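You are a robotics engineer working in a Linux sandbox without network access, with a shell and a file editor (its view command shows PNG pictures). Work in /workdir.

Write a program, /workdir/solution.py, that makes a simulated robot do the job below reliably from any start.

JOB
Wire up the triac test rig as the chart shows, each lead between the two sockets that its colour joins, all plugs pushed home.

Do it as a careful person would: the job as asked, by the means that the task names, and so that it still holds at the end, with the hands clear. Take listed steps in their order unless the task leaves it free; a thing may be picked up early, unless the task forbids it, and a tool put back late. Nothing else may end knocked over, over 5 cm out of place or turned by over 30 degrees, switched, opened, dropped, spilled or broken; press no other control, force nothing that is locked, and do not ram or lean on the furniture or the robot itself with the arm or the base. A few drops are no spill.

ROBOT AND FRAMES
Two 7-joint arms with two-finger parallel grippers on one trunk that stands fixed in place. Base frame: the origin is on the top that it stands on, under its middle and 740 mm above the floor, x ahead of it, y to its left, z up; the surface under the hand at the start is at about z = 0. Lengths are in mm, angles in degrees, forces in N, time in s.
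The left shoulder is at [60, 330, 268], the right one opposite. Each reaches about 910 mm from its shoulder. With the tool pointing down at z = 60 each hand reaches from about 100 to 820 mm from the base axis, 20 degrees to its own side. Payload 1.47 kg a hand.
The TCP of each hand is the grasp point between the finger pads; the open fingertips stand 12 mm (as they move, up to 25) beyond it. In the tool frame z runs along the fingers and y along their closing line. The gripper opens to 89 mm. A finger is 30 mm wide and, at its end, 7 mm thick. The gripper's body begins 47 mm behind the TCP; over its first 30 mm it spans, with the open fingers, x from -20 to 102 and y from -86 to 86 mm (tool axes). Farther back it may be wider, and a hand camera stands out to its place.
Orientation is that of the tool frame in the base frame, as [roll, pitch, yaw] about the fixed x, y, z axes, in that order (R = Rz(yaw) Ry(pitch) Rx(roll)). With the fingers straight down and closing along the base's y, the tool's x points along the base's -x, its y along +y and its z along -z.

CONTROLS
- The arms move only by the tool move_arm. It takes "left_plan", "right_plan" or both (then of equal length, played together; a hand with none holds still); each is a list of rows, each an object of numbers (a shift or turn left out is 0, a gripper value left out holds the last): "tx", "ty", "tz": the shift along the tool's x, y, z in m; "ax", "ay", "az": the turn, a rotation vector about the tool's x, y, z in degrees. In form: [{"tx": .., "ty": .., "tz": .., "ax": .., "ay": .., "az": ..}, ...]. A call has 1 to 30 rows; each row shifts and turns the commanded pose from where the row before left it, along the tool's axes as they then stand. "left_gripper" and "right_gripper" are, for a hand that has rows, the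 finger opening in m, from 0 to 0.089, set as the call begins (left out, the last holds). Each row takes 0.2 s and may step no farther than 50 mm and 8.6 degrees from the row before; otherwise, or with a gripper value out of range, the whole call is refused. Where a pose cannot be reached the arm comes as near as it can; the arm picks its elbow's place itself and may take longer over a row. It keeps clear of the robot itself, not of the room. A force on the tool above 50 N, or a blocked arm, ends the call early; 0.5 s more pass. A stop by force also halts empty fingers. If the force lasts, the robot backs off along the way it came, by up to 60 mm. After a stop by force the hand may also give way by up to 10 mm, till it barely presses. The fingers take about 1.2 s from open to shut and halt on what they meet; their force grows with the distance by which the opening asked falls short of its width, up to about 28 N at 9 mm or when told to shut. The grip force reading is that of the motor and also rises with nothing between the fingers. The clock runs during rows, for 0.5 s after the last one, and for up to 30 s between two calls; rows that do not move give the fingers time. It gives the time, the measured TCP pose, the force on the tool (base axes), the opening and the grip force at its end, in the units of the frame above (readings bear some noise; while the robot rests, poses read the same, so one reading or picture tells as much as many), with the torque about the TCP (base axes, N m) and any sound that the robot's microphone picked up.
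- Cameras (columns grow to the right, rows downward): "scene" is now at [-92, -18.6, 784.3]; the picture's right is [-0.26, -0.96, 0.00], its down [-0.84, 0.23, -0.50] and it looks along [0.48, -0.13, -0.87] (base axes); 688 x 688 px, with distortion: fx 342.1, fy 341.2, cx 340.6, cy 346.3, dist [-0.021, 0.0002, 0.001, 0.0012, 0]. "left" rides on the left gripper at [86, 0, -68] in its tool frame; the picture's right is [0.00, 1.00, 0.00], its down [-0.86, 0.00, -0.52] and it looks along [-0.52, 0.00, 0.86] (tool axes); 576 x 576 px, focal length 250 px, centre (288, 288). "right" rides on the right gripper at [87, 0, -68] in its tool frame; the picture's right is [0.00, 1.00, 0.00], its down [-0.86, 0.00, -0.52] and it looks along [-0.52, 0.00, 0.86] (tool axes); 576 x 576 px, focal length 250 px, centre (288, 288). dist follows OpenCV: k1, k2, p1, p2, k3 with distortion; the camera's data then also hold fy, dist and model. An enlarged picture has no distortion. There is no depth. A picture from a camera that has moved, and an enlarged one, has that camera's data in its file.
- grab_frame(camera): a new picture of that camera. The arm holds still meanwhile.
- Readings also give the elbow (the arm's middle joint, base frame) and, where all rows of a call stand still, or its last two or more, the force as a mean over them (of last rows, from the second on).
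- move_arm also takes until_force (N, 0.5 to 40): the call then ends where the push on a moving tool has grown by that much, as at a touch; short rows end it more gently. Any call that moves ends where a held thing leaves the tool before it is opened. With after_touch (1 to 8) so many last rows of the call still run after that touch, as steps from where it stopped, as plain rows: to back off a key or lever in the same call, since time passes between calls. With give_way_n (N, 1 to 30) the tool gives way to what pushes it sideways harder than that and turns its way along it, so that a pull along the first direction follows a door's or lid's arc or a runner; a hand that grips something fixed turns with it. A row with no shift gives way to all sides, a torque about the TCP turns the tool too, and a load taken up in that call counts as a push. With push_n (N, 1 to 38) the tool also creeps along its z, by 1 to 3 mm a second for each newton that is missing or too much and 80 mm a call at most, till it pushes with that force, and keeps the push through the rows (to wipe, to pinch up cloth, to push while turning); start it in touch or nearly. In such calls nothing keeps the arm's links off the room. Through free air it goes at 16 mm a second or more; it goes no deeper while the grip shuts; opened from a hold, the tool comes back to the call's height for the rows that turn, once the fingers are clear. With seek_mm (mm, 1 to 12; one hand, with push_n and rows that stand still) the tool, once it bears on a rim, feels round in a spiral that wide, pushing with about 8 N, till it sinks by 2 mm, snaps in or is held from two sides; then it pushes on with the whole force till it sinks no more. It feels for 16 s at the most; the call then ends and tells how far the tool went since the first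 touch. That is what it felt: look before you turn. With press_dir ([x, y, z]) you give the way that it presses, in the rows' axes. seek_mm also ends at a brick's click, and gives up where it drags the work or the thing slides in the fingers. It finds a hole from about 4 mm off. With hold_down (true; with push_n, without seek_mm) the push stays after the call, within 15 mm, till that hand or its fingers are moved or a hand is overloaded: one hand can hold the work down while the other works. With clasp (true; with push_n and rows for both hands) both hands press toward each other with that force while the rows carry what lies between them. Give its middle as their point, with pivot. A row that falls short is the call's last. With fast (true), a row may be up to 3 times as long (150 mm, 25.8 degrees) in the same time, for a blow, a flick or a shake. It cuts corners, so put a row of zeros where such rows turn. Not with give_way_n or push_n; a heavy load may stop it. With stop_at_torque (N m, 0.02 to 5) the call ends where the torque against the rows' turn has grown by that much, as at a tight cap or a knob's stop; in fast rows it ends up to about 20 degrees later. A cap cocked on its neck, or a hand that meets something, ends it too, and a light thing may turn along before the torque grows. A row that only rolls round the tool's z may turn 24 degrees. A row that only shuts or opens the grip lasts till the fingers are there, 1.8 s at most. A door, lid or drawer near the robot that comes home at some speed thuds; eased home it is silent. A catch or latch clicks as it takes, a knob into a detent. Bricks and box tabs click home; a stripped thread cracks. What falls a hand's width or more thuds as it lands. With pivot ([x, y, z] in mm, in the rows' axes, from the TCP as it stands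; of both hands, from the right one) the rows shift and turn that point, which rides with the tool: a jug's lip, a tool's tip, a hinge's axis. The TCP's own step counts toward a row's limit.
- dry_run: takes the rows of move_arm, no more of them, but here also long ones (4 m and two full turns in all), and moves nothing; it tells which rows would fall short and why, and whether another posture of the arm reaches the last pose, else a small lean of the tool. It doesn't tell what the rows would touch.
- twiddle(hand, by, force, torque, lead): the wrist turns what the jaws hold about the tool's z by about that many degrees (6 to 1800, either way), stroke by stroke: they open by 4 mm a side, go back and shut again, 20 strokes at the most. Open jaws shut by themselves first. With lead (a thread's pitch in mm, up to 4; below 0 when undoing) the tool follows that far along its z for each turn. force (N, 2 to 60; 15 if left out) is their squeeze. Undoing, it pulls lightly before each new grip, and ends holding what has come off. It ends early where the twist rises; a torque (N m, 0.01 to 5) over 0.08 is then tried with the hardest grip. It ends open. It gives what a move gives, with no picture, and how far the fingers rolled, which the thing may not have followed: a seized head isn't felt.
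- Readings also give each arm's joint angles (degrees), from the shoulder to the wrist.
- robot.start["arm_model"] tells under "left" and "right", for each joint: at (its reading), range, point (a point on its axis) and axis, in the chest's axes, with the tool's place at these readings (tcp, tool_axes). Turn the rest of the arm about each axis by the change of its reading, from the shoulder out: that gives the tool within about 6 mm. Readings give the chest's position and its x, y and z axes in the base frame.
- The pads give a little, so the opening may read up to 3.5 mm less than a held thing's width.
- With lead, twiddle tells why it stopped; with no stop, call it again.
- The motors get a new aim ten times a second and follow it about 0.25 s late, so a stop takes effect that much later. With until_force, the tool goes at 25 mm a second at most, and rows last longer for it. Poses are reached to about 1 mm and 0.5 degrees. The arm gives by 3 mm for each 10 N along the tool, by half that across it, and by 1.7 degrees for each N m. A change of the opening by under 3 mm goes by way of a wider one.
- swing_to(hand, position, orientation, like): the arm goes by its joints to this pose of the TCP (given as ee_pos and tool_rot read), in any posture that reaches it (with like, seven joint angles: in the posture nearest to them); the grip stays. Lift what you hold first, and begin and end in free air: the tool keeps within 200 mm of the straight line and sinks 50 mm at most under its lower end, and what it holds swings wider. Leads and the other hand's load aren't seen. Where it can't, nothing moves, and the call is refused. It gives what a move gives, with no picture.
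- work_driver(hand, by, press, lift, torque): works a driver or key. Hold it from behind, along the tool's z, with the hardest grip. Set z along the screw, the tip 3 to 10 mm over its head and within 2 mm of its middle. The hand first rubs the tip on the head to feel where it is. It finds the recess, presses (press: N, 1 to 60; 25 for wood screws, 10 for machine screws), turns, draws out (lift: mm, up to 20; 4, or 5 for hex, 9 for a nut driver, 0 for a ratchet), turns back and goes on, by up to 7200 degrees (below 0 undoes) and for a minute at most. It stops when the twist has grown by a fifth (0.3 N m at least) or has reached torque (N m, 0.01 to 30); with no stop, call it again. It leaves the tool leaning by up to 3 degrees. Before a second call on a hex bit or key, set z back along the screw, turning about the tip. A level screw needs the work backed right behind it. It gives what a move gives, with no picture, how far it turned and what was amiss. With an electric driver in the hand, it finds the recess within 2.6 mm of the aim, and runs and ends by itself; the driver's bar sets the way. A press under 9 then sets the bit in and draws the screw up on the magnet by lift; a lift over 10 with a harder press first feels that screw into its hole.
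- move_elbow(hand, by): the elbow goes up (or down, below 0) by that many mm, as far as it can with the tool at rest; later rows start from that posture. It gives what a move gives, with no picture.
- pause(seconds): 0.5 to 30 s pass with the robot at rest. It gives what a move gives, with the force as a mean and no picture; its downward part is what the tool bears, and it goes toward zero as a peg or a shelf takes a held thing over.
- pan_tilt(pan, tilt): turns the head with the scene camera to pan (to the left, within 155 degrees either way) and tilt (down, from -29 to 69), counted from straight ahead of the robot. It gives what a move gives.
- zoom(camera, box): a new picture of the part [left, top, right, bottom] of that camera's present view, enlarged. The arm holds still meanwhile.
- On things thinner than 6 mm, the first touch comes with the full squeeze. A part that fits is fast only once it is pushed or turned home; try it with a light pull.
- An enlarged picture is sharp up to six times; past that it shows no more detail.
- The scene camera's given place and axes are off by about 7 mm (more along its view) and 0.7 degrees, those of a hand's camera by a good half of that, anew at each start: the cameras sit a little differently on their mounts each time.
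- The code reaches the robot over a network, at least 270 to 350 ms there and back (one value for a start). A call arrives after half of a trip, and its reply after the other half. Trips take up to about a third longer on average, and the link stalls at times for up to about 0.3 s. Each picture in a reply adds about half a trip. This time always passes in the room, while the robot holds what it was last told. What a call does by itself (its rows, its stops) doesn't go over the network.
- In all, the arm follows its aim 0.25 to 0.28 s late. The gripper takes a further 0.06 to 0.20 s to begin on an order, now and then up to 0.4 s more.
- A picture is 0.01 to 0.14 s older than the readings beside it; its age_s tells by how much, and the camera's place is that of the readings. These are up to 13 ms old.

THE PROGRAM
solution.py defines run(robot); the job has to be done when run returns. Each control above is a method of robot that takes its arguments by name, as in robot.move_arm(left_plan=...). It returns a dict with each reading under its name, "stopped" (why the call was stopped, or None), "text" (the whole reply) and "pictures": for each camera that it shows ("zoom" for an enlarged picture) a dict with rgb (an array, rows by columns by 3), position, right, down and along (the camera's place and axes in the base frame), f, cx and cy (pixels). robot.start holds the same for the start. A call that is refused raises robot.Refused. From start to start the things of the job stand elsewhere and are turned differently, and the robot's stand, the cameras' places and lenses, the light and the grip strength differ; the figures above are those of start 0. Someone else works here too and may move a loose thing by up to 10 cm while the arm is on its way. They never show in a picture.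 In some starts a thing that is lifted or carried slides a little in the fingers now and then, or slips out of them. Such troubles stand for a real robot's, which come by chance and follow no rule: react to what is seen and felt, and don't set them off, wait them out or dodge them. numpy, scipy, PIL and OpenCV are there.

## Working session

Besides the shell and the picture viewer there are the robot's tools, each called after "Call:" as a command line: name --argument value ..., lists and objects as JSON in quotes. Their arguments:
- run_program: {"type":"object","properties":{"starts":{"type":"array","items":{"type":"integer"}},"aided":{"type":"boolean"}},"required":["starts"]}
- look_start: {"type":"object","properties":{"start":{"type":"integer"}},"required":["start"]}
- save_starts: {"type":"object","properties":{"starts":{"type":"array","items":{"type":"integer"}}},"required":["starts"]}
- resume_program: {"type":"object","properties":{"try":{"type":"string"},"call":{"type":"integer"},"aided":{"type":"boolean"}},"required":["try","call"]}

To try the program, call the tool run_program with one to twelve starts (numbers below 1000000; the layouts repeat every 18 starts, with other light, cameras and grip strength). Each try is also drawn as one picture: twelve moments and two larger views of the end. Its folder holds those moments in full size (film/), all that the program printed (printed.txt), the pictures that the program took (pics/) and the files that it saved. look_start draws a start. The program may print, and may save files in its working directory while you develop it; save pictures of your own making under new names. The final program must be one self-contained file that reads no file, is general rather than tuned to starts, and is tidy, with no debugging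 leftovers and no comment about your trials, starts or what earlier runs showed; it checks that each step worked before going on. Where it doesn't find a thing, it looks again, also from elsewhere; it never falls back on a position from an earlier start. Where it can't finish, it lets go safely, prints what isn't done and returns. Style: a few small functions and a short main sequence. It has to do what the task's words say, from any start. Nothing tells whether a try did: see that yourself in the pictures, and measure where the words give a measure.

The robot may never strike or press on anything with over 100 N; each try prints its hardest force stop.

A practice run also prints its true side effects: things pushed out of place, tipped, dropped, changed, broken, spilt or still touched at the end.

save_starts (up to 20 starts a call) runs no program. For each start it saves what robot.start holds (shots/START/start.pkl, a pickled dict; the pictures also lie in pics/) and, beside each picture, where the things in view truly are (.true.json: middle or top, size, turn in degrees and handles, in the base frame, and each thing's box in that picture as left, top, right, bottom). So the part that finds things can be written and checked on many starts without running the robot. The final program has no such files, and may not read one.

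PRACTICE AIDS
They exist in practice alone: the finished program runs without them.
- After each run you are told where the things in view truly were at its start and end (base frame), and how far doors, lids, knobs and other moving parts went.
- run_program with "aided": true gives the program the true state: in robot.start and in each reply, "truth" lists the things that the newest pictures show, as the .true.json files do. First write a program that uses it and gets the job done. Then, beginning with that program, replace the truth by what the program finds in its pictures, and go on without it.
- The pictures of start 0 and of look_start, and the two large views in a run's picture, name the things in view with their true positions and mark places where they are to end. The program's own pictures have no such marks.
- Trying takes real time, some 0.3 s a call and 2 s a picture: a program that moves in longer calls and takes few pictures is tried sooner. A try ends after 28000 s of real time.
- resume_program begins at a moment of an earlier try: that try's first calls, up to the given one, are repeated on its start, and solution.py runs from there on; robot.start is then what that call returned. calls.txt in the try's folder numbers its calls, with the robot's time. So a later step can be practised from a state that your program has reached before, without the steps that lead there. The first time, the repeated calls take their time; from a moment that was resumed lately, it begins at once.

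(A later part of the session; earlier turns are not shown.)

View /tmp/a.png

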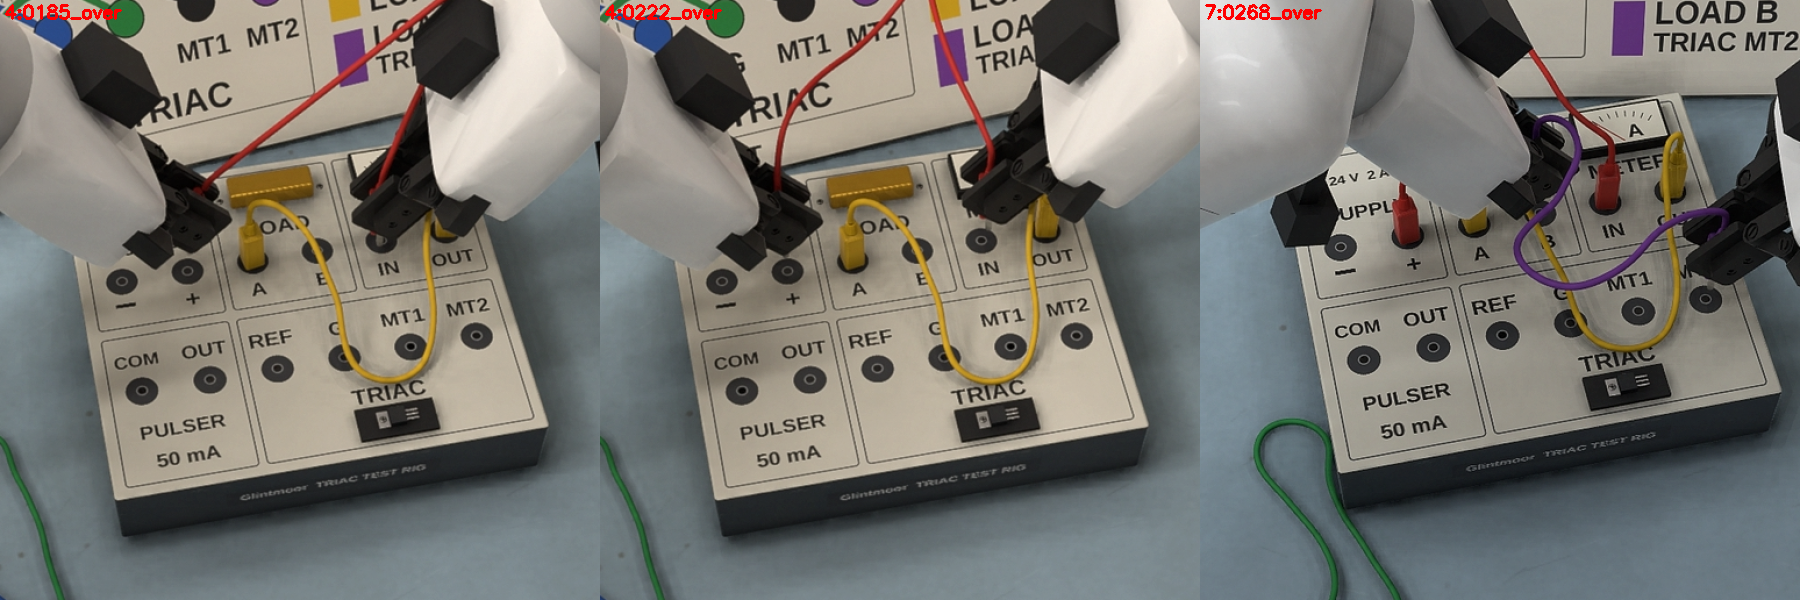

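```bash
cd /workdir; ls; ls src dev; wc -l src/*; cat src/a_geom.py src/b_arm.py src/c_view.py
```

```text
dev
pics
runs
shots
solution.py
src
start0
dev:
base.py
build.sh
e1.py
e2.py
e3.py
e4.py
e5.py
e6.py
e7.py
h.py
kin.py
layouts.pkl
layouts.py
lib.py
log.py
mkres.py
mont.py
pushes.py
src_old1
sum.sh
survey.py
t_balls.py
t_cal.py
t_cal2.py
t_catch.py
t_catch2.py
t_chart.py
t_close.py
t_close2.py
t_close3.py
t_col.py
t_grid.py
t_h2.py
t_hang.py
t_ins.py
t_ins2.py
t_kin.py
t_lay.py
t_like.py
t_mv.py
t_plan0.py
t_plan1.py
t_plug.py
t_plug2.py
t_rest.py
t_rest2.py
t_trk.py
t_wall.py
t_z.py
v.py
vis.py
x1.py
x2.py

src:
a_geom.py
b_arm.py
c_view.py
d_cell.py
e_plug.py
f_look.py
g_pick.py
h_catch.py
i_main.py
  150 src/a_geom.py
  185 src/b_arm.py
  111 src/c_view.py
  184 src/d_cell.py
  114 src/e_plug.py
   93 src/f_look.py
   85 src/g_pick.py
  246 src/h_catch.py
   72 src/i_main.py
 1240 total
"""Wire up the triac test rig as its chart shows. Lengths in mm, angles in degrees, forces in N."""
from collections import namedtuple
from contextlib import suppress
from functools import cached_property
from itertools import product

import cv2
import numpy as np
from scipy import ndimage
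from scipy.optimize import least_squares, linear_sum_assignment
from scipy.spatial.transform import Rotation
from scipy.special import expit

X, Y, Z = np.eye(3)
DOWN = np.diag([-1.0, 1.0, -1.0])

Pose = namedtuple("Pose", "at axes")
Box = namedtuple("Box", "at axes half")


class Setback(Exception):
    """A step did not work out; the caller makes things safe and tries again."""


# ---------------------------------------------------------------- geometry

def unit(v):
    return v / np.linalg.norm(v, axis=-1, keepdims=True)


def length(v):
    return float(np.linalg.norm(v))


def heading_of(v):
    return float(np.degrees(np.arctan2(v[1], v[0])))


def spin(vector):
    """Rotation matrix of a rotation vector in radians."""
    return cv2.Rodrigues(np.asarray(vector, float))[0]


def turn(axis, degrees):
    return spin(axis * np.radians(degrees))


def twist(axes):
    """Rotation vector, in radians, of a rotation matrix."""
    return cv2.Rodrigues(axes)[0].ravel()


def shifted(pose, by):
    return Pose(pose.at + by, pose.axes)


def compose(frame, pose):
    """A pose given in a frame, in the axes that the frame is given in."""
    return Pose(frame.at + frame.axes @ pose.at, frame.axes @ pose.axes)


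def inverse(pose):
    return Pose(-pose.at @ pose.axes, pose.axes.T)


def backed(pose, by):
    """A tool's pose drawn back along its fingers."""
    return shifted(pose, -by * pose.axes[:, 2])


def raised(pose, height):
    return shifted(pose, (height - pose.at[2]) * Z)


def orbited(pose, spot, axis, degrees):
    return compose(Pose(spot, turn(axis, degrees)), shifted(pose, -spot))


def in_step(ways, step, swing=8.0):
    """Fill in ways of equally many poses with straight lines, in equally many steps of at most step mm."""
    paths = [way[:1] for way in ways]
    for goals in list(zip(*ways))[1:]:
        moves = [(goal.at - path[-1].at, twist(path[-1].axes.T @ goal.axes)) for path, goal in zip(paths, goals)]
        n = int(max(max(length(shift) / step, np.degrees(length(roll)) / swing) for shift, roll in moves)) + 1
        for path, (shift, roll) in zip(paths, moves):
            at, axes = path[-1]
            path += [Pose(at + shift * k / n, axes @ spin(roll * k / n)) for k in range(1, n + 1)]
    return paths


def rows_along(path):
    """The rows of move_arm that lead from each pose to the next."""
    steps = [np.r_[(b.at - a.at) @ a.axes / 1000, np.degrees(twist(a.axes.T @ b.axes))] for a, b in zip(path, path[1:])]
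    return [dict(zip(("tx", "ty", "tz", "ax", "ay", "az"), step.tolist())) for step in steps]


def gaps(points, boxes):
    """Signed distance of each point to the nearest box."""
    nearest = np.full(points.shape[:-1], 1e4)
    for box in boxes:
        d = np.abs((points - box.at) @ box.axes) - box.half
        nearest = np.minimum(nearest, np.linalg.norm(np.maximum(d, 0), axis=-1) + np.minimum(d.max(-1), 0))
    return nearest


# ---------------------------------------------------------------- the robot's body

# The right arm with all joints at zero, from its shoulder; the left arm is its mirror image.
SHOULDER = np.array([60.0, -330.0, 268.0])
JOINTS = np.array([[0, 0, 0], [0, 0, 0], [0, 0, 293], [52.5, 0, 293], [-25, 0, 635.5], [-25, 0, 635.5],
                   [-101, 0, 732.5]])
TCP = Pose(np.array([-101, 0, 882.3]), np.diag([-1.0, -1.0, 1.0]))
LOW = np.array([-172, -110, -172, 5, -172, -90, -172])
HIGH = np.array([172, 112, 172, 172, 172, 170, 172])
# Balls that cover the arm: link, x, y, z, radius.
ARM_BALLS = np.array([
    [0, 0, 0, -10, 66], [1, 0, 52, 0, 60], [1, 0, 50, 70, 58], [1, 0, 15, 140, 56], [2, 5, 0, 215, 56],
    [2, 52, -20, 293, 58], [3, 52, 15, 293, 56], [3, 52, -78, 293, 62], [3, 25, -75, 350, 54],
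    [3, -20, -55, 395, 52], [3, -25, 10, 395, 54], [3, -25, -5, 465, 48], [4, -25, -8, 530, 48],
    [4, -25, -40, 585, 48], [4, -25, -45, 635, 47], [5, -25, 10, 635, 48], [5, -95, 0, 625, 50],
    [5, -101, 0, 680, 48], [6, -101, 0, 735, 44]], float)
FOREARM = 12


def hand_balls(opening):
    """Balls that cover the hand, in tool axes: x, y, z, radius."""
    balls = [(90, 0, -82, 25), (60, 0, -105, 14), (-43, 0, -92, 18), (-43, 0, -110, 18)]
    balls += [(5, y, z, 28) for y in (-27, 0, 27) for z in (-73, -105)]
    balls += [(x, y, -56, 11) for x in (-13, 23) for y in (-44, -22, 0, 22, 44)]
    for s in (-1, 1):
        y = opening / 2
        balls += [(x, s * (y + 3.5), z, 4) for x in (-11.5, 0, 11.5) for z in (22, 13)]
        balls += [(x, s * (y + 6), z, 7) for x in (-8.5, 8.5) for z in (4, -8)]
        balls += [(0, s * (y + dy), z, 15) for dy, z in ((10, -22), (25, -33), (38, -44))]
    return np.array(balls, float)


def apart(balls, others):
    """Least gap between two sets of balls, posture by posture."""
    d = np.linalg.norm(balls[:, :, None, :3] - others[:, None, :, :3], axis=-1)
    return (d - balls[:, :, None, 3] - others[:, None, :, 3]).min()


COLUMN = np.array([(60, -330, z, 62) for z in (20, 80, 140, 200)], float)
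POLE = [Box(np.array([-70.0, 0, 430]), turn(Y, -10.5), np.array([22, 22, 360])),
        Box(np.array([0.0, 0, 65]), np.eye(3), np.array([52, 40, 70]))]
CAMERA = np.array([86.0, 0, -68])
CAMERA_AXES = np.array([[0, 1, 0], [-0.857, 0, -0.516], [-0.516, 0, 0.857]])
OPEN = 26.0
REST = {"left": np.array([5.0, -25, 0, 100, 0, 105, -150]), "right": np.array([-45.0, -22, 32, 55, 12, 115, 150])}


class Arm:
    """One arm: its model, its readings and its moves."""

    def __init__(self, cell, side):
        self.cell, self.side = cell, side
        self.mirror = np.array([1, 1 if side == "right" else -1, 1])
        self.joint_axes = [Y if i % 2 else Z * self.mirror[1] for i in range(7)]
        self.camera_fix, self.white = np.zeros(6), 1.0
        self.outward = 75 if side == "left" else 285  # the heading toward the arm's own side of the rig
        self.hold = None    # the tool's pose in the frame of the plug that it holds
        self.ready = False  # whether that hold will do for plugging in

    def read(self, name):
        return np.array(self.cell.reply[f"{self.side}_{name}"], float)

    @property
    def pose(self):
        return Pose(self.read("ee_pos"), Rotation.from_euler("xyz", self.read("tool_rot"), True).as_matrix())

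    @property
    def joints(self):
        return self.read("joint angles")

    @property
    def other(self):
        return self.cell.right if self is self.cell.left else self.cell.left

    @property
    def plug(self):
        return compose(self.pose, inverse(self.hold))

    def carrying(self, *plugs):
        """The tool's poses that put the held plug in these poses."""
        return [compose(plug, self.hold) for plug in plugs]

    def links(self, q):
        """Origin and axes of each link, and the tool's pose."""
        at, axes, frames = SHOULDER * self.mirror, np.eye(3), []
        for point, axis, angle in zip(JOINTS, self.joint_axes, q):
            turned = axes @ turn(axis, angle)
            at, axes = at + (axes - turned) @ point, turned
            frames.append(Pose(at, axes))
        return frames, Pose(at + axes @ TCP.at, axes @ TCP.axes)

    def jacobian(self, frames, tool):
        axes = np.array([f.axes @ a for f, a in zip(frames, self.joint_axes)])
        levers = np.array([tool.at - f.at - f.axes @ p for f, p in zip(frames, JOINTS)]) / 1000
        return np.c_[np.cross(axes, levers), axes].T

    def solve(self, q, goal, rounds=6):
        """The posture that takes the tool to goal with the least joint motion from q, or None."""
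        for _ in range(rounds):
            frames, tool = self.links(q)
            miss = np.r_[(goal.at - tool.at) / 1000, twist(goal.axes @ tool.axes.T)]
            if length(miss) < 1e-3:
                return q
            jac = self.jacobian(frames, tool)
            step = jac.T @ np.linalg.solve(jac @ jac.T + 1e-4 * np.eye(6), miss)
            q = q + np.degrees(step) * min(1.0, 0.5 / np.abs(step).max())
        return None

    def balls(self, q, opening):
        """The balls of arm and hand in a posture, in the base frame."""
        frames, tool = self.links(q)
        arm = [frames[int(b[0])].at + frames[int(b[0])].axes @ (b[1:4] * self.mirror) for b in ARM_BALLS]
        hand = hand_balls(opening)
        return np.c_[np.r_[arm, tool.at + hand[:, :3] @ tool.axes.T], np.r_[ARM_BALLS[:, 4], hand[:, 3]]]

    def room(self, postures, opening=OPEN, beside=None):
        """The least spare room in these postures, with the other arm as it stands or in the postures beside."""
        if any(q is None or (q < LOW).any() or (q > HIGH).any() for q in postures + (beside or [])):
            return -1e3
        other = self.other
        balls = np.array([self.balls(q, opening) for q in postures])
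        bodies = np.array([np.r_[other.balls(q, OPEN), COLUMN * np.r_[other.mirror, 1]] for q in beside or [other.joints]])
        own = np.concatenate([balls[:, :5], np.tile(COLUMN * np.r_[self.mirror, 1], (len(balls), 1, 1))], 1)
        spare = gaps(balls[..., :3], self.cell.obstacles()) - balls[..., 3]
        return min(spare[:, :len(ARM_BALLS)].min() - 8, apart(balls, bodies) - 20,
                   apart(balls[:, FOREARM:], own) - 15, 35 if spare.min() > 0 else spare.min())

    def follow(self, q, path):
        """The postures that the arm will pass through from q along a path; None from where it falls short."""
        postures = []
        for goal in path:
            reached = None if q is None else self.solve(q, goal)
            q = reached if reached is not None and np.abs(reached - q).max() < 22 else None
            postures.append(q)
        return postures

    def swivels(self):
        """Chains of postures that move the elbow and leave the tool where it is, the shortest first."""
        yield [self.joints]
        idle = np.linalg.svd(self.jacobian(*self.links(self.joints)))[2][-1]
        chains = [([self.joints], 30 * idle), ([self.joints], -30 * idle)]
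        for chain, step in chains:
            q = self.solve(chain[-1] + step, self.pose)
            if len(chain) < 5 and self.room([q]) > 0:
                chains.append((chain + [q], 30 * unit(q - chain[-1])))
                yield chain + [q]

    def postures(self, goal):
        """Postures that reach goal with room to spare, the most comfortable first."""
        reach = (goal.at - 250 * goal.axes[:, 2]) * self.mirror - SHOULDER
        upright = turn(Z, heading_of(reach)) @ turn(Y, length(reach[:2]) / 8 - 50)
        found = []
        for swivel in (1, -12, 12, -24, 24, -40, 40):
            shoulder = Rotation.from_matrix(turn(unit(reach), swivel) @ upright).as_euler("ZYZ", True)
            q = np.r_[shoulder if abs(shoulder[2]) < 90 else shoulder * [1, -1, 1] + [180, 0, 180], 105, 0, 70, 0]
            rest = self.links(q)[1].axes.T @ goal.axes
            q[6] = self.mirror[1] * np.degrees(np.arctan2(rest[1, 0] - rest[0, 1], rest[0, 0] + rest[1, 1]))
            q = self.solve(q, goal, 30)
            if q is not None:
                q = (q + 180) % 360 - 180
                room = self.room([q])
                if room > 0:
                    found.append(((abs(q[2]) + abs(q[4])) / 2 + 3 * max(abs(q[6]) - 150, 0) - 3 * room, q))
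        return [q for _, q in sorted(found, key=lambda item: item[0])]

    def entries(self, way, opening=OPEN):
        """The postures at the first of these poses from which the arm can go on through the others."""
        path, = in_step([way], 25)
        return (q for q in self.postures(way[0]) if self.room(self.follow(q, path), opening) > 0)

    def can_swing(self, start, goal):
        return self.room(list(np.linspace(start, goal, 14)[1:])) > min(0, self.room([start]) - 1)

    def swing(self, postures):
        """Go by the joints to the first of the postures that can be reached, if need be by way of rest."""
        for vias, q in product(([], [REST[self.side]]), postures):
            stops = [self.joints] + vias + [q]
            if all(self.can_swing(a, b) for a, b in zip(stops, stops[1:])) and all(map(self.swing_to, stops[1:])):
                return
        raise Setback(f"the {self.side} arm finds no way")

    def swing_to(self, q):
        if np.abs(q - self.joints).max() < 2:
            return True
        goal = self.links(q)[1]
        angles = Rotation.from_matrix(goal.axes).as_euler("xyz", True)
        try:
            self.cell.call("swing_to", hand=self.side, position=goal.at.tolist(), orientation=angles.tolist(),
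                           like=np.asarray(q, float).tolist())
        except Setback:
            return False
        return True

    def rest(self):
        self.swing([REST[self.side]])

    def reach(self, goals):
        """Swing to the first of the tool's poses that can be reached."""
        for postures in filter(None, map(self.postures, goals)):
            with suppress(Setback):
                return self.swing(postures)
        raise Setback(f"the {self.side} arm cannot get there")

    def play(self, rows, **options):
        return self.cell.play({self: rows}, **options)

    def move(self, *way, **options):
        return self.cell.move({self: list(way)}, **options)

    def grip(self, opening):
        self.play([{}], **{f"{self.side}_gripper": opening / 1000})

    def holds(self):
        return 2.5 < self.read("opening") < 30 and self.read("gripper_force") > 10

    def snap(self, spot, half):
        """A picture from the hand's camera, enlarged to half mm round a spot."""
        self.play([{}])
        at, axes = self.pose
        eye = dict(zip(("right", "down", "along"), CAMERA_AXES @ axes.T), position=at + axes @ CAMERA,
                   f=250.0, cx=288, cy=288)
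        picture = self.cell.zoom(self.side, View(eye, self.camera_fix), 576, spot, half)
        return View(picture, self.camera_fix, white=self.white)


def looking(spot, distance, yaws=(0, 30, -30, 60), leans=(0, 15, -15, 30), tilt=0):
    """Poses of the tool that have the spot in the middle of the camera's free view."""
    for lean, yaw in product(leans, yaws):
        axes = turn(Z, yaw) @ turn(Y, lean) @ turn(X, tilt) @ DOWN
        yield Pose(spot - axes @ (CAMERA + distance * np.array([-0.17, 0, 0.98])), axes)


# ---------------------------------------------------------------- pictures

# Hues are log(red / green) and log(blue / green), with the rig's panel taken as white.
HUES = {"red": (0.96, 0.01), "yellow": (0.21, -1.24), "green": (-0.82, -0.51), "blue": (-0.45, 0.64),
        "purple": (0.54, 0.86)}
BLACK_HUE, TABLE_HUE = np.array([-0.02, 0.06]), np.array([-0.15, 0.15])
COLOURS = [*HUES, "black"]


class View:
    """A picture with its camera; fix is the camera's error, as a shift and a turn in its own axes."""

    def __init__(self, picture, fix=np.zeros(6), on_hand=True, white=1.0):
        self.picture, self.on_hand, self.white = picture, on_hand, white
        self.f, self.middle = picture["f"], np.array([picture["cx"], picture["cy"]]) - 0.5
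        self.correct(fix)

    def correct(self, fix):
        axes = np.array([self.picture[k] for k in ("right", "down", "along")], float).T
        self.at, self.axes = self.picture["position"] + axes @ fix[:3], axes @ spin(np.radians(fix[3:]))

    def slopes(self, points):
        d = (points - self.at) @ self.axes
        return d[..., :2] / np.maximum(d[..., 2:], 1.0)

    def sees(self, points):
        """Whether the points are in the picture and clear of the hand's own fingers."""
        slopes = self.slopes(points)
        pixels = slopes * self.f + self.middle
        inside = ((pixels > 1) & (pixels < self.picture["rgb"].shape[0] - 2)).all(-1)
        return inside & (slopes[..., 1] < 0.06) if self.on_hand else inside

    def sample(self, image, points):
        """The image's values at points given as rows by columns by 3."""
        pixels = (self.slopes(points) * self.f + self.middle).astype(np.float32)
        return cv2.remap(image, pixels, None, cv2.INTER_LINEAR, borderMode=cv2.BORDER_REPLICATE)

    def colours(self, points):
        return self.sample(self.picture["rgb"], points).astype(np.float32)

    @cached_property
    def likeness(self):
        """How much each pixel looks like each lead's colour and like the table, from 0 to 1."""
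        rgb = cv2.GaussianBlur(self.picture["rgb"].astype(np.float32), (0, 0), 0.9) / self.white + 0.01
        hue = np.log(rgb[..., ::2] / rgb[..., 1:2])
        maps = {"table": ramp(np.linalg.norm(hue - TABLE_HUE, axis=-1), 0.14, 0.07)}
        tint = hue - TABLE_HUE / 2
        strength = np.linalg.norm(tint, axis=-1)
        for colour, pure in HUES.items():
            pure = pure - TABLE_HUE / 2
            along = tint @ unit(pure)
            maps[colour] = ramp(along / length(pure), 0.25, 0.65) * ramp(along / (strength + 1e-6), 0.82, 0.92)
        bright = rgb.max(-1)
        around = cv2.morphologyEx(bright, cv2.MORPH_CLOSE, np.ones((int(40 * self.f / self.at[2]) | 1,) * 2, np.uint8))
        bluish = np.maximum((hue - BLACK_HUE) @ unit(TABLE_HUE - BLACK_HUE), 0)
        maps["black"] = ramp(bright / around + 1.6 * bluish, 0.7, 0.52) * ramp(strength, 0.33, 0.23)
        maps["table"] *= 1 - maps["black"]
        return {name: image.astype(np.float32) for name, image in maps.items()}

    def like(self, name, points):
        return self.sample(self.likeness[name], points) * self.sees(points)


def ramp(value, zero, one):
    return np.clip((value - zero) / (one - zero), 0, 1)


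def sheet(middle, up, left, half, pitch):
    """Points over a flat patch, laid out like a picture of it."""
    rows, columns = (np.arange(h, -h, -pitch) for h in half)
    return middle + rows[:, None, None] * up + columns[None, :, None] * left


def disc(diameter):
    n = int(diameter) | 1
    return cv2.getStructuringElement(cv2.MORPH_ELLIPSE, (n, n))


def round_marks(view, points, diameter):
    """The middles of the round dark or coloured marks on a pale flat patch."""
    pitch = length(points[0, 1] - points[0, 0])
    size = diameter / pitch
    grey = cv2.GaussianBlur(view.colours(points).min(-1), (0, 0), 0.6 / pitch)
    paper = cv2.morphologyEx(grey, cv2.MORPH_CLOSE, np.ones((int(size * 1.7) | 1,) * 2, np.uint8))
    ink = ndimage.binary_fill_holes(grey < 0.62 * paper) if diameter < 20 else grey < 0.62 * paper
    ink = cv2.morphologyEx((ink & view.sees(points)).astype(np.uint8), cv2.MORPH_OPEN, disc(size * 0.6))
    _, _, stats, middles = cv2.connectedComponentsWithStats(ink)
    good = (np.abs(np.log(stats[:, 2:4] / size)) < 0.35).all(1)
    down, across = points[1, 0] - points[0, 0], points[0, 1] - points[0, 0]
    return points[0, 0] + middles[good, 1:] * down + middles[good, :1] * across


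def two_rows(marks, up, left, pitch):
    """The twelve marks that stand like the sockets, the back row first and from the left; or None."""
    terms = np.array([(1, row, column) for row in (0, 1) for column in range(6)], float)
    best, least = None, 0.08 * pitch
    for first, last in product(marks, marks):
        step = (last - first) / 5
        if not (0.8 < length(step) / pitch < 1.25 and -step @ left > 0.7 * length(step)):
            continue
        back = np.cross(np.cross(up, left), step)
        chosen = terms @ [first, -1.95 * back, step]
        for _ in range(2):
            found = marks[np.linalg.norm(chosen[:, None] - marks, axis=-1).argmin(1)]
            chosen = terms @ np.linalg.lstsq(terms, found, rcond=None)[0]
        miss = np.linalg.norm(chosen - found, axis=1).max()
        if miss < least and 1.6 < length(found[6] - found[0]) / length(step) < 2.3:
            best, least = found, miss
    return best
```

```bash
cd /workdir; cat src/d_cell.py src/e_plug.py
```

```text
# ---------------------------------------------------------------- the work place

PANEL = 48.0
SOCKETS = np.array([(u, v, 0.0) for u in (35, -40) for v in (95, 57, 19, -19, -57, -95)])
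CHART_LEAN, CHART_ROWS = 30.0, np.repeat([163.5, 88.5], 6)
CELL = 2.0
FLOOR = sheet(np.array([370.0, -130, 2]), X, Y, (350, 640), CELL)


class Cell:
    """The robot and all that it has learnt about its work place."""

    def __init__(self, robot):
        self.robot, self.reply = robot, robot.start
        self.arms = self.left, self.right = Arm(self, "left"), Arm(self, "right")
        self.head = robot.start["pictures"]["scene"]
        self.wall, self.rig, self.chart = -1e3, None, None
        self.wiring = {}   # colour: its two sockets, the left one first
        self.plugged = {}  # socket: the heading, on the rig, of the plug in it
        self.hints = {colour: [] for colour in COLOURS}
        self.covered = np.ones(FLOOR.shape[:2], bool)
        self.chance, self.setbacks = np.random.default_rng(0), 0

    def call(self, name, **arguments):
        try:
            self.reply = {**self.reply, **getattr(self.robot, name)(**arguments)}
        except self.robot.Refused as why:
            raise Setback(f"{name} was refused: {why}") from why
        return self.reply

    def play(self, plans, **options):
        """Run each arm's rows and tell whether they ran to their end; a stop that was not asked for is a setback."""
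        for k in range(0, max(map(len, plans.values())), 30):
            part = {f"{arm.side}_plan": rows[k:k + 30] for arm, rows in plans.items()}
            stopped = self.call("move_arm", **part, **options)["stopped"]
            if stopped and not options:
                raise Setback(stopped)
            if stopped:
                return False
        return True

    def move(self, ways, step=36.0, **options):
        """Move the tools together along straight lines, easing into the last poses."""
        paths = in_step([[arm.pose] + way for arm, way in ways.items()], step)
        ends = in_step([path[-2:] for path in paths], step / 2.5, 4)
        return self.play({arm: rows_along(path[:-2] + end) + [{}] for arm, path, end in zip(ways, paths, ends)}, **options)

    def make_room(self, ways, opening=OPEN):
        """Tell whether the tools can go these ways together, and move the elbows if that is what it takes."""
        chains, tracks = {}, {}
        for arm, path in zip(ways, in_step([[arm.pose] + way for arm, way in ways.items()], 25)):
            for chains[arm] in arm.swivels():
                tracks[arm] = arm.follow(chains[arm][-1], path[1:])
                if arm.room(tracks[arm], opening, tracks.get(arm.other, [REST[arm.other.side]])
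                            if arm.other in ways else None) > 0:
                    break
            else:
                return False
        return all(arm.swing_to(q) for arm in ways for q in chains[arm][1:])

    def zoom(self, camera, view, size, spot, half):
        ring = spot + half * np.array([turn(Z, angle) @ X for angle in range(0, 360, 30)])
        pixels = np.clip(view.slopes(ring) * view.f + view.middle, 0, size)
        reach = max(np.ptp(pixels, axis=0).max() / 2, size / 12)
        middle = np.clip((pixels.min(0) + pixels.max(0)) / 2, reach, size - reach)
        box = np.rint(np.r_[middle - reach, middle + reach]).astype(int).tolist()
        return self.call("zoom", camera=camera, box=box)["pictures"]["zoom"]

    def head_view(self, spot, half):
        return View(self.zoom("scene", View(self.head), len(self.head["rgb"]), spot, half), on_hand=False)

    def whim(self):
        """A random cost that grows with a lead's setbacks, so that a try that failed is not simply repeated."""
        return self.chance.normal(0, 10 * min(self.setbacks, 3))

    def on_rig(self, points):
        return self.rig.at + np.asarray(points, float) @ self.rig.axes.T

    def socket(self, number):
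        return self.on_rig(SOCKETS[number])

    def empty(self, colour):
        return [number for number in self.wiring[colour] if number not in self.plugged]

    def obstacles(self):
        big = np.full(3, 2000.0)
        boxes = [Box(at, np.eye(3), big) for at in (-2000 * Z, (self.wall - 2000) * Y, 2720 * X)] + POLE
        if self.rig:
            parts = [((0, 0, -24), (106, 121, 24)), ((90, 0, 0), (16, 121, 13)), ((-82, -38, 0), (14, 24, 13))]
            parts += [(SOCKETS[number], half) for number in self.plugged for half in ((7, 7, 28), (3, 3, 36))]
            boxes += [Box(self.on_rig(at), self.rig.axes, np.array(half)) for at, half in parts]
        return boxes + [self.chart] * bool(self.chart)


def find_wall(view):
    """Where the table ends at the wall on the right: the sharpest step from bluish to pale."""
    points = sheet(np.array([350.0, -600, 0]), X, Y, (250, 230), 2.0)
    colours = view.colours(points) + 4
    blueness = np.ma.array(np.log(colours[..., 2] / colours[..., 0]), mask=~view.sees(points))
    steps = np.ma.convolve(np.ma.median(blueness, 0), np.repeat([-1.0, 1.0], 8), "same")
    return points[0, 10 + steps[10:-10].argmax(), 1]


def see_sockets(view, middle, half, pitch):
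    return two_rows(round_marks(view, sheet(middle, X, Y, half, pitch), 17.5), X, Y, 38.0)


def rows_pose(marks):
    """The middle of twelve marks, and level axes with y along their rows."""
    left = SOCKETS[:, 1] @ marks
    return Pose(marks.mean(0), turn(Z, np.degrees(np.arctan2(-left[0], left[1]))))


def panel_white(cell, view):
    return np.median(view.colours(sheet(cell.rig.at, X, Y, (60, 100), 4)), (0, 1))


def calibrate(sightings, rig, rig_known):
    """Fit a camera's error, and the rig's pose unless it is known, to (view, sockets seen) pairs."""
    seen = [view.slopes(sockets) for view, sockets in sightings]

    def moved(p):
        return Pose(rig.at + np.r_[p[6:8], 0], rig.axes @ turn(Z, p[8]))

    def misses(p):
        at, axes = moved(p)
        for view, _ in sightings:
            view.correct(p[:6])
        rays = [(view.slopes(at + SOCKETS @ axes.T) - s).ravel() / 0.001 for (view, _), s in zip(sightings, seen)]
        return np.concatenate(rays + [p[:6] / [5, 5, 12, 0.6, 0.6, 0.6], p[6:] / (0.001 if rig_known else 50)])

    fit = least_squares(misses, np.zeros(9))
    misses(fit.x)
    return fit.x[:6], moved(fit.x)


def read_chart(cell, view, dots):
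    """Note where the chart stands and which two sockets each colour joins on it."""
    rays = dots - view.at
    dots = view.at + rays * ((CHART_ROWS - view.at[2]) / rays[:, 2])[:, None]
    at, axes = rows_pose(dots)
    axes = axes @ turn(Y, CHART_LEAN)
    cell.chart = Box(at + axes @ [40, -62.5, 8], axes, np.array([45, 218, 162]))
    patch = sheet(np.zeros(3), axes[:, 2], axes[:, 1], (7, 7), 1.0)
    rgb = np.array([np.median(view.colours(dot + patch), (0, 1)) for dot in dots]) / panel_white(cell, view) + 0.01
    hues = np.log(rgb[:, ::2] / rgb[:, 1:2])
    wanted = np.repeat([*HUES.values(), BLACK_HUE], 2, axis=0)
    _, sockets = linear_sum_assignment(np.linalg.norm(wanted[:, None] - hues, axis=-1) ** 2)
    for colour, pair in zip(COLOURS, sockets.reshape(6, 2).tolist()):
        cell.wiring[colour] = sorted(pair, key=lambda number: -SOCKETS[number, 1])


def find_rig_and_chart(cell):
    """Find both with the head's camera; where that fails, turn the head and look again."""
    up = turn(Y, CHART_LEAN) @ Z
    for pan, tilt in product((-15, -30, 0), (58, 48)):
        view = cell.head_view(np.array([520.0, -100, 80]), 430)
        sockets = see_sockets(view, np.array([380.0, -160, PANEL]), (220, 340), 1.0)
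        dots = two_rows(round_marks(view, sheet(np.array([590.0, -100, 125]), up, Y, (260, 420), 1.5), 24), up, Y, 45)
        if sockets is not None and dots is not None:
            cell.rig = compose(rows_pose(sockets), Pose(-SOCKETS.mean(0), np.eye(3)))
            return read_chart(cell, view, dots)
        cell.call("pan_tilt", pan=pan, tilt=tilt)
        cell.head = cell.call("grab_frame", camera="scene")["pictures"]["scene"]
    raise Setback("the rig and its chart are not to be seen")


def adjust_camera(cell, arm):
    """See the sockets from several sides: that tells the camera's error and, the first time, the rig's exact pose."""
    sightings, spot = [], cell.rig.at
    arm.other.rest()
    for poses in (looking(spot, 330, tilt=20), looking(spot, 190), looking(spot, 280, tilt=-22),
                  looking(spot, 280, (90, 60, 30, 0), (35, 25))):
        with suppress(Setback):
            arm.reach(poses)
            view = arm.snap(spot, 130)
            sockets = see_sockets(view, spot, (110, 150), 0.5)
            sightings += [(view, sockets)] * (sockets is not None)
    if len(sightings) < 2:
        raise Setback(f"the {arm.side} camera does not see the sockets")
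    arm.camera_fix, cell.rig = calibrate(sightings, cell.rig, rig_known=arm is cell.right)
    arm.white = panel_white(cell, sightings[0][0])


# ---------------------------------------------------------------- plugs

# A plug's pose: the middle of its body, x along the pin, y and z square to its sides.
SHOULDER_X = 14.0
# Body, relief and the start of the cable as rounded boxes: middle, half sizes, rounding.
PLUG_PARTS = [(0.3 * X, np.array([11.5, 4, 4]), 2.0), (-14 * X, 1.5 * X, 3.1), (-19 * X, 2 * X, 2.3),
              (-24 * X, 3 * X, 1.7)]
CROSS = 28 * np.array([X, -X, Y, -Y])
PITCH = 1.5
Fit = namedtuple("Fit", "pose spread cost")


def plug_pose(at, heading, dip=0):
    return Pose(np.array(at, float), turn(Z, heading) @ turn(Y, dip))


def plug_template(heading):
    """Weights that answer to a plug's body with its cable behind it and nothing in front or beside it."""
    along, across = np.moveaxis((sheet(np.zeros(3), X, Y, (33, 33), PITCH) @ turn(Z, heading))[..., :2], -1, 0)
    across = np.abs(across)
    zones = [(1.0, (np.abs(along) < 13) & (across < 5)),
             (0.25, (np.abs(along + 21) < 6) & (across < 2.2)),
             (-0.4, (np.abs(along) < 14) & (np.abs(across - 12) < 2.5)),
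             (-0.4, (np.abs(along - 22) < 4) & (across < 6)),
             (-0.3, (np.abs(along + 24) < 4) & (np.abs(across - 8) < 2.5))]
    return sum(weight * zone / zone.sum() for weight, zone in zones).astype(np.float32)


TEMPLATES = {heading: plug_template(heading) for heading in range(-180, 180, 12)}


def plug_spots(view, colour, plane, half, within=180, least=0.72):
    """Poses in the xy plane of a frame, turned from its x by within at most, where the view may show a plug."""
    points = sheet(plane.at, *plane.axes.T[:2], (half, half), PITCH)
    image = view.like(colour, points).astype(np.float32)
    headings = [heading for heading in TEMPLATES if abs(heading) <= within]
    scores = np.array([cv2.filter2D(image, -1, TEMPLATES[h], borderType=cv2.BORDER_CONSTANT) for h in headings])
    best = scores.max(0)
    peaks = np.argwhere((best > least) & (best == ndimage.maximum_filter(best, 11)))
    peaks = sorted(peaks.tolist(), key=lambda peak: -best[tuple(peak)])[:8]
    return [Pose(points[r, c], plane.axes @ turn(Z, headings[scores[:, r, c].argmax()])) for r, c in peaks]


def outside(plug, origin, rays):
    """How far each ray passes from the plug; below zero it hits it."""
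    d = rays @ plug.axes
    j, k = [1, 2, 0], [2, 0, 1]
    width = np.hypot(d[:, j], d[:, k]) + 1e-9
    nearest = 1e3
    for middle, half, rounding in PLUG_PARTS:
        o = (origin - plug.at) @ plug.axes - middle
        miss = np.abs(o[j] * d[:, k] - o[k] * d[:, j]) - half[j] * np.abs(d[:, k]) - half[k] * np.abs(d[:, j])
        nearest = np.minimum(nearest, (miss / width).max(1) - rounding)
    return nearest


class Outline:
    """What some views show of one colour round a place, to be matched by a plug's outline."""

    def __init__(self, views, colour, plug, margin=8):
        self.sights, self.areas = [], []
        for view in views:
            ray = unit(plug.at - view.at)
            side = unit(np.cross(ray, view.axes[:, 1]))
            points = sheet(plug.at, side, np.cross(ray, side), (36, 36), 0.8)
            rays = unit(points - view.at)
            gap = outside(plug, view.at, rays.reshape(-1, 3)).reshape(points.shape[:2])
            hidden = np.max([view.like(other, points) for other in HUES if other != colour], 0) > 0.5
            used = view.sees(points) & (gap < margin) & ~(hidden & (plug.axes[2, 0] > -0.7))
            self.sights.append((view.at, rays[used], view.like(colour, points)[used]))
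            self.areas.append(0.85 * (gap < 0).sum())

    def fit(self, plug, free, soft=0.4):
        """Adjust what free names: x, y and z of the place, and the plug's roll, dip and heading."""
        chosen = np.array([name in free for name in "xyzrdh"] + [soft < 1])

        def posed(values):
            p = np.zeros(7)
            p[chosen] = values
            return Pose(plug.at + p[:3], plug.axes @ spin(np.radians(p[3:6] * [8, 3, 3]))), 0.5 + p[6] / 3

        def misses(values):
            pose, spread = posed(values)
            return np.concatenate([expit((spread - outside(pose, origin, rays)) / soft) - seen
                                   for origin, rays, seen in self.sights] + [[(spread - 0.5) * 3]])

        result = least_squares(misses, np.zeros(chosen.sum()), max_nfev=12, ftol=2e-3)
        return Fit(*posed(result.x), 2 * result.cost)

    def match(self, fit):
        """For each view: the colour's share inside the outline less its share just outside."""
        shares = []
        for (origin, rays, seen), area in zip(self.sights, self.areas):
            gap = outside(fit.pose, origin, rays) - fit.spread
            inner, rim = gap < -0.7, (gap > 1) & (gap < 4)
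            shares.append(seen[inner].sum() / max(inner.sum(), area, 1) - seen[rim].sum() / max(rim.sum(), 1))
        return shares


def rough_plug(views, colour, plug, depths, free):
    """A plug's pose, roughly, from where the first view shows it and how far along that ray the second one puts it."""
    ray = unit(plug.at - views[0].at)
    inner = sheet(plug.at, *plug.axes.T[:2], (13, 5), 2.0)
    depth = max(depths, key=lambda depth: views[1].like(colour, inner + depth * ray).mean() - abs(depth) / 500)
    plug = shifted(plug, depth * ray)
    return Outline(views, colour, plug).fit(plug, free, 1.0).pose


def looks_wired(views, colour, plug):
    """Whether a thin cable of the plug's colour leaves its tail."""
    tail = sheet(plug.at - 25 * plug.axes[:, 0], *plug.axes.T[:2], (5, 8), 1.0)
    return any(view.like(colour, tail).max(1).mean() > 0.4 for view in views)
```

```bash
cd /workdir; cat src/f_look.py src/g_pick.py
```

```text
# ---------------------------------------------------------------- looking for plugs that lie about

Lying = namedtuple("Lying", "pose views crowding")
SIGHT = 190.0


def stations(cell):
    """Places to look at that together cover the table within reach."""
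    x, y, _ = cell.rig.at
    side = max(cell.wall + 130, y - 260)
    places = [(280, side), (480, side), (180, cell.wall + 150), (x - 160, y), (260, y + 250), (260, 240),
              (460, y + 260), (x, y), (480, 240), (140, 100), (x + 150, y), (330, 380)]
    return [np.array([*place, 0.0]) for place in places]


def note_floor(cell, views):
    """Keep where the views show bare table."""
    seen = np.any([view.sees(FLOOR) for view in views], 0)
    cell.covered[seen] = np.all([view.like("table", FLOOR) < 0.4 for view in views], 0)[seen]


def bareness(view, plug):
    """How much bare table the view shows round what may be a plug."""
    return view.like("table", sheet(plug.at, *plug.axes.T[:2], (30, 24), 3)).mean()


def glance(cell, spot):
    """Look down at a place with the nearer hand and note what may be plugs there. Gives the arm and its view."""
    for arm in cell.arms[::1 if spot[1] > min(cell.rig.at[1] - 30, -200) else -1]:
        with suppress(Setback):
            arm.other.rest()
            arm.reach(looking(spot, 330))
            view = arm.snap(spot, SIGHT)
            note_floor(cell, [view])
            for colour in filter(cell.empty, COLOURS):
                spots = plug_spots(view, colour, plug_pose([*spot[:2], 6], 0), SIGHT + 60)
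                hints = [(bareness(view, plug) * looks_wired([view], colour, plug), plug) for plug in spots]
                hints += [hint for hint in cell.hints[colour] if not view.sees(hint[1].at + CROSS).all()]
                cell.hints[colour] = sorted(hints, key=lambda hint: -hint[0])
            return arm, view
    raise Setback("no hand can look there")


def settle(cell, colour, views, plug):
    """The lying plug that fits the views near a pose, taken as flat unless it clearly is not; or None."""
    outline = Outline(views, colour, plug)
    fit = outline.fit(plug, "xyzdh")
    at, axes = fit.pose
    flat = outline.fit(plug_pose([*at[:2], 6 + PANEL * (at[2] > PANEL - 10)], heading_of(axes[:, 0])), "xyh")
    fit = flat if flat.cost < fit.cost + 7 * len(views) else fit
    at, axes = fit.pose
    if min(outline.match(fit)) < 0.72 or gaps(at, cell.obstacles()) < 0 or not looks_wired(views, colour, fit.pose):
        return None
    beside = sheet(at, *axes.T[:2], (14, 18), 1.0)[:, np.r_[:8, 29:36]]
    crowding = np.mean(np.min([np.max([view.like(c, beside) for c in COLOURS], 0) for view in views], 0))
    return Lying(fit.pose, views, crowding)


def inspect(cell, colour, spot):
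    """The loose plugs of a colour near a place, measured from two sides, the freest first."""
    arm, first = glance(cell, spot)
    hints = [plug for _, plug in cell.hints[colour] if first.sees(plug.at + CROSS).all()]
    if not hints:
        return []
    at, axes = min(hints, key=lambda plug: length(plug.at - spot))
    away = -np.sign(axes[:, 1] @ (at - cell.rig.at))
    arm.reach(orbited(shifted(arm.pose, (at - spot) * [1, 1, 0]), at, axis, angle * away)
              for axis in axes.T[:2] for angle in (22, -22, 14, -14))
    views = [first, arm.snap(at, SIGHT - 40)]
    note_floor(cell, views)
    plugs = []
    for hint in hints:
        if views[1].sees(hint.at + CROSS).all():
            plug = settle(cell, colour, views, rough_plug(views, colour, hint, range(0, -95, -3), "xyzh"))
            if plug and all(length(plug.pose.at - other.pose.at) > 9 for other in plugs):
                plugs.append(plug)
    return sorted(plugs, key=lambda plug: plug.crowding)


def search(cell, colour):
    """The loose plugs of a colour, find by find: from where they were last seen, then from everywhere."""
    tried = []
    while True:
        likely = [plug.at * [1, 1, 0] for merit, plug in cell.hints[colour] if merit > 0.3]
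        doubtful = [plug.at * [1, 1, 0] for _, plug in cell.hints[colour]]
        places = [at for at in likely + stations(cell) + doubtful if all(length(at - old) > 70 for old in tried)]
        if not places:
            return
        tried.append(places[0])
        with suppress(Setback):
            yield inspect(cell, colour, places[0])


# ---------------------------------------------------------------- picking a lead up

Pick = namedtuple("Pick", "plug hold opening posture")
LUMP = 18.0
CLEAR, HIGH_UP = 365.0, 480.0  # heights of one plug at which the other clears the table, and all that stands on it


def steep_hold(lean, flip, skew, lift):
    """The tool's pose in a lying plug's frame, leaning toward the cable, with the pads lift above the plug's bed."""
    axes = turn(Z, skew) @ turn(Y, -lean) @ turn(Z, 180 + flip) @ DOWN
    tips = np.array([0, 0, lift - 6 + 15 * abs(np.sin(np.radians(lean)))])
    return Pose(tips - 25.5 * axes[:, 2], axes)


def lumps_but(cell, plug):
    """A function that tells how far points are from what covers the table, leaving out cables and this plug."""
    covered = cell.covered & (gaps(FLOOR, [Box(plug.at * [1, 1, 0], plug.axes, np.array([22, 10, 30]))]) > 0)
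    lumps = cv2.morphologyEx(covered.astype(np.uint8), cv2.MORPH_OPEN, disc(5))
    distances = cv2.distanceTransform(1 - lumps, cv2.DIST_L2, 5) * CELL
    return lambda points: ndimage.map_coordinates(distances, ((FLOOR[0, 0] - points)[:, :2] / CELL).T, order=1)


def hand_room(tool, opening, boxes, lumps=None):
    """The hand's least gap to boxes and lumps."""
    balls = hand_balls(opening)
    at = tool.at + balls[:, :3] @ tool.axes.T
    room = gaps(at, boxes)
    if lumps:
        room = np.minimum(room, np.hypot(lumps(at), np.maximum(at[:, 2] - LUMP, 0)))
    return (room - balls[:, 3]).min()


def approach(grasp):
    return [shifted(backed(grasp, 90), 70 * Z), backed(grasp, 90), grasp]


def hoisting(tool):
    """Straight up till the lead hangs free, then higher and toward the middle."""
    inward = (MEETING - tool.at) * [0.3, 0.3, 0]
    return [raised(tool, max(CLEAR + 20, tool.at[2])), raised(shifted(tool, inward), HIGH_UP + 20)]


def plan_pick(cell, arm, plugs):
    """The first way for this arm to take one of the plugs and hoist the lead, or None."""
    boxes, lumps = cell.obstacles(), [lumps_but(cell, plug.pose) for plug in plugs]
    for skew, lean, k, flip in product((0, 20, -20, 35, -35), (0, 25, -20, 45, 58), range(len(plugs)), (0, 180)):
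        hold = steep_hold(lean, flip, skew, 4.5 if plugs[k].crowding > 0.02 else 2.0)
        grasp, opening = compose(plugs[k].pose, hold), OPEN + 0.4 * abs(skew)
        if hand_room(grasp, opening, boxes, lumps[k]) > 0:
            for q in arm.entries(approach(grasp) + hoisting(grasp), opening):
                return Pick(plugs[k], hold, opening, q)
    return None


def take(cell, arm, colour, pick):
    """Check from close by that the plug still lies there, and grip it."""
    arm.grip(pick.opening)
    arm.swing([pick.posture])
    arm.move(backed(compose(pick.plug.pose, pick.hold), 90))
    plug = settle(cell, colour, pick.plug.views + [arm.snap(pick.plug.pose.at, 50)], pick.plug.pose)
    if not plug:
        raise Setback("the plug is no longer where it was seen")
    grasp = compose(plug.pose, pick.hold)
    arm.move(backed(grasp, 22))
    if not arm.move(grasp, until_force=5):
        arm.move(backed(arm.pose, 1.5))
    if length(arm.pose.at - grasp.at) > 7:
        raise Setback("the fingers met something on their way to the plug")
    arm.grip(0)
    if not arm.holds():
        raise Setback("the fingers closed on nothing")
    arm.hold, arm.ready = pick.hold, False


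def pick_up(cell, colour):
    """Find the lead and take it by one of its plugs."""
    for plugs in filter(None, search(cell, colour)):
        for arm in cell.arms[::1 if plugs[0].pose.at[1] > -200 else -1]:
            arm.other.rest()
            pick = plan_pick(cell, arm, plugs)
            if pick:
                return take(cell, arm, colour, pick)
    raise Setback("no plug is to be seen that a hand can take")
```

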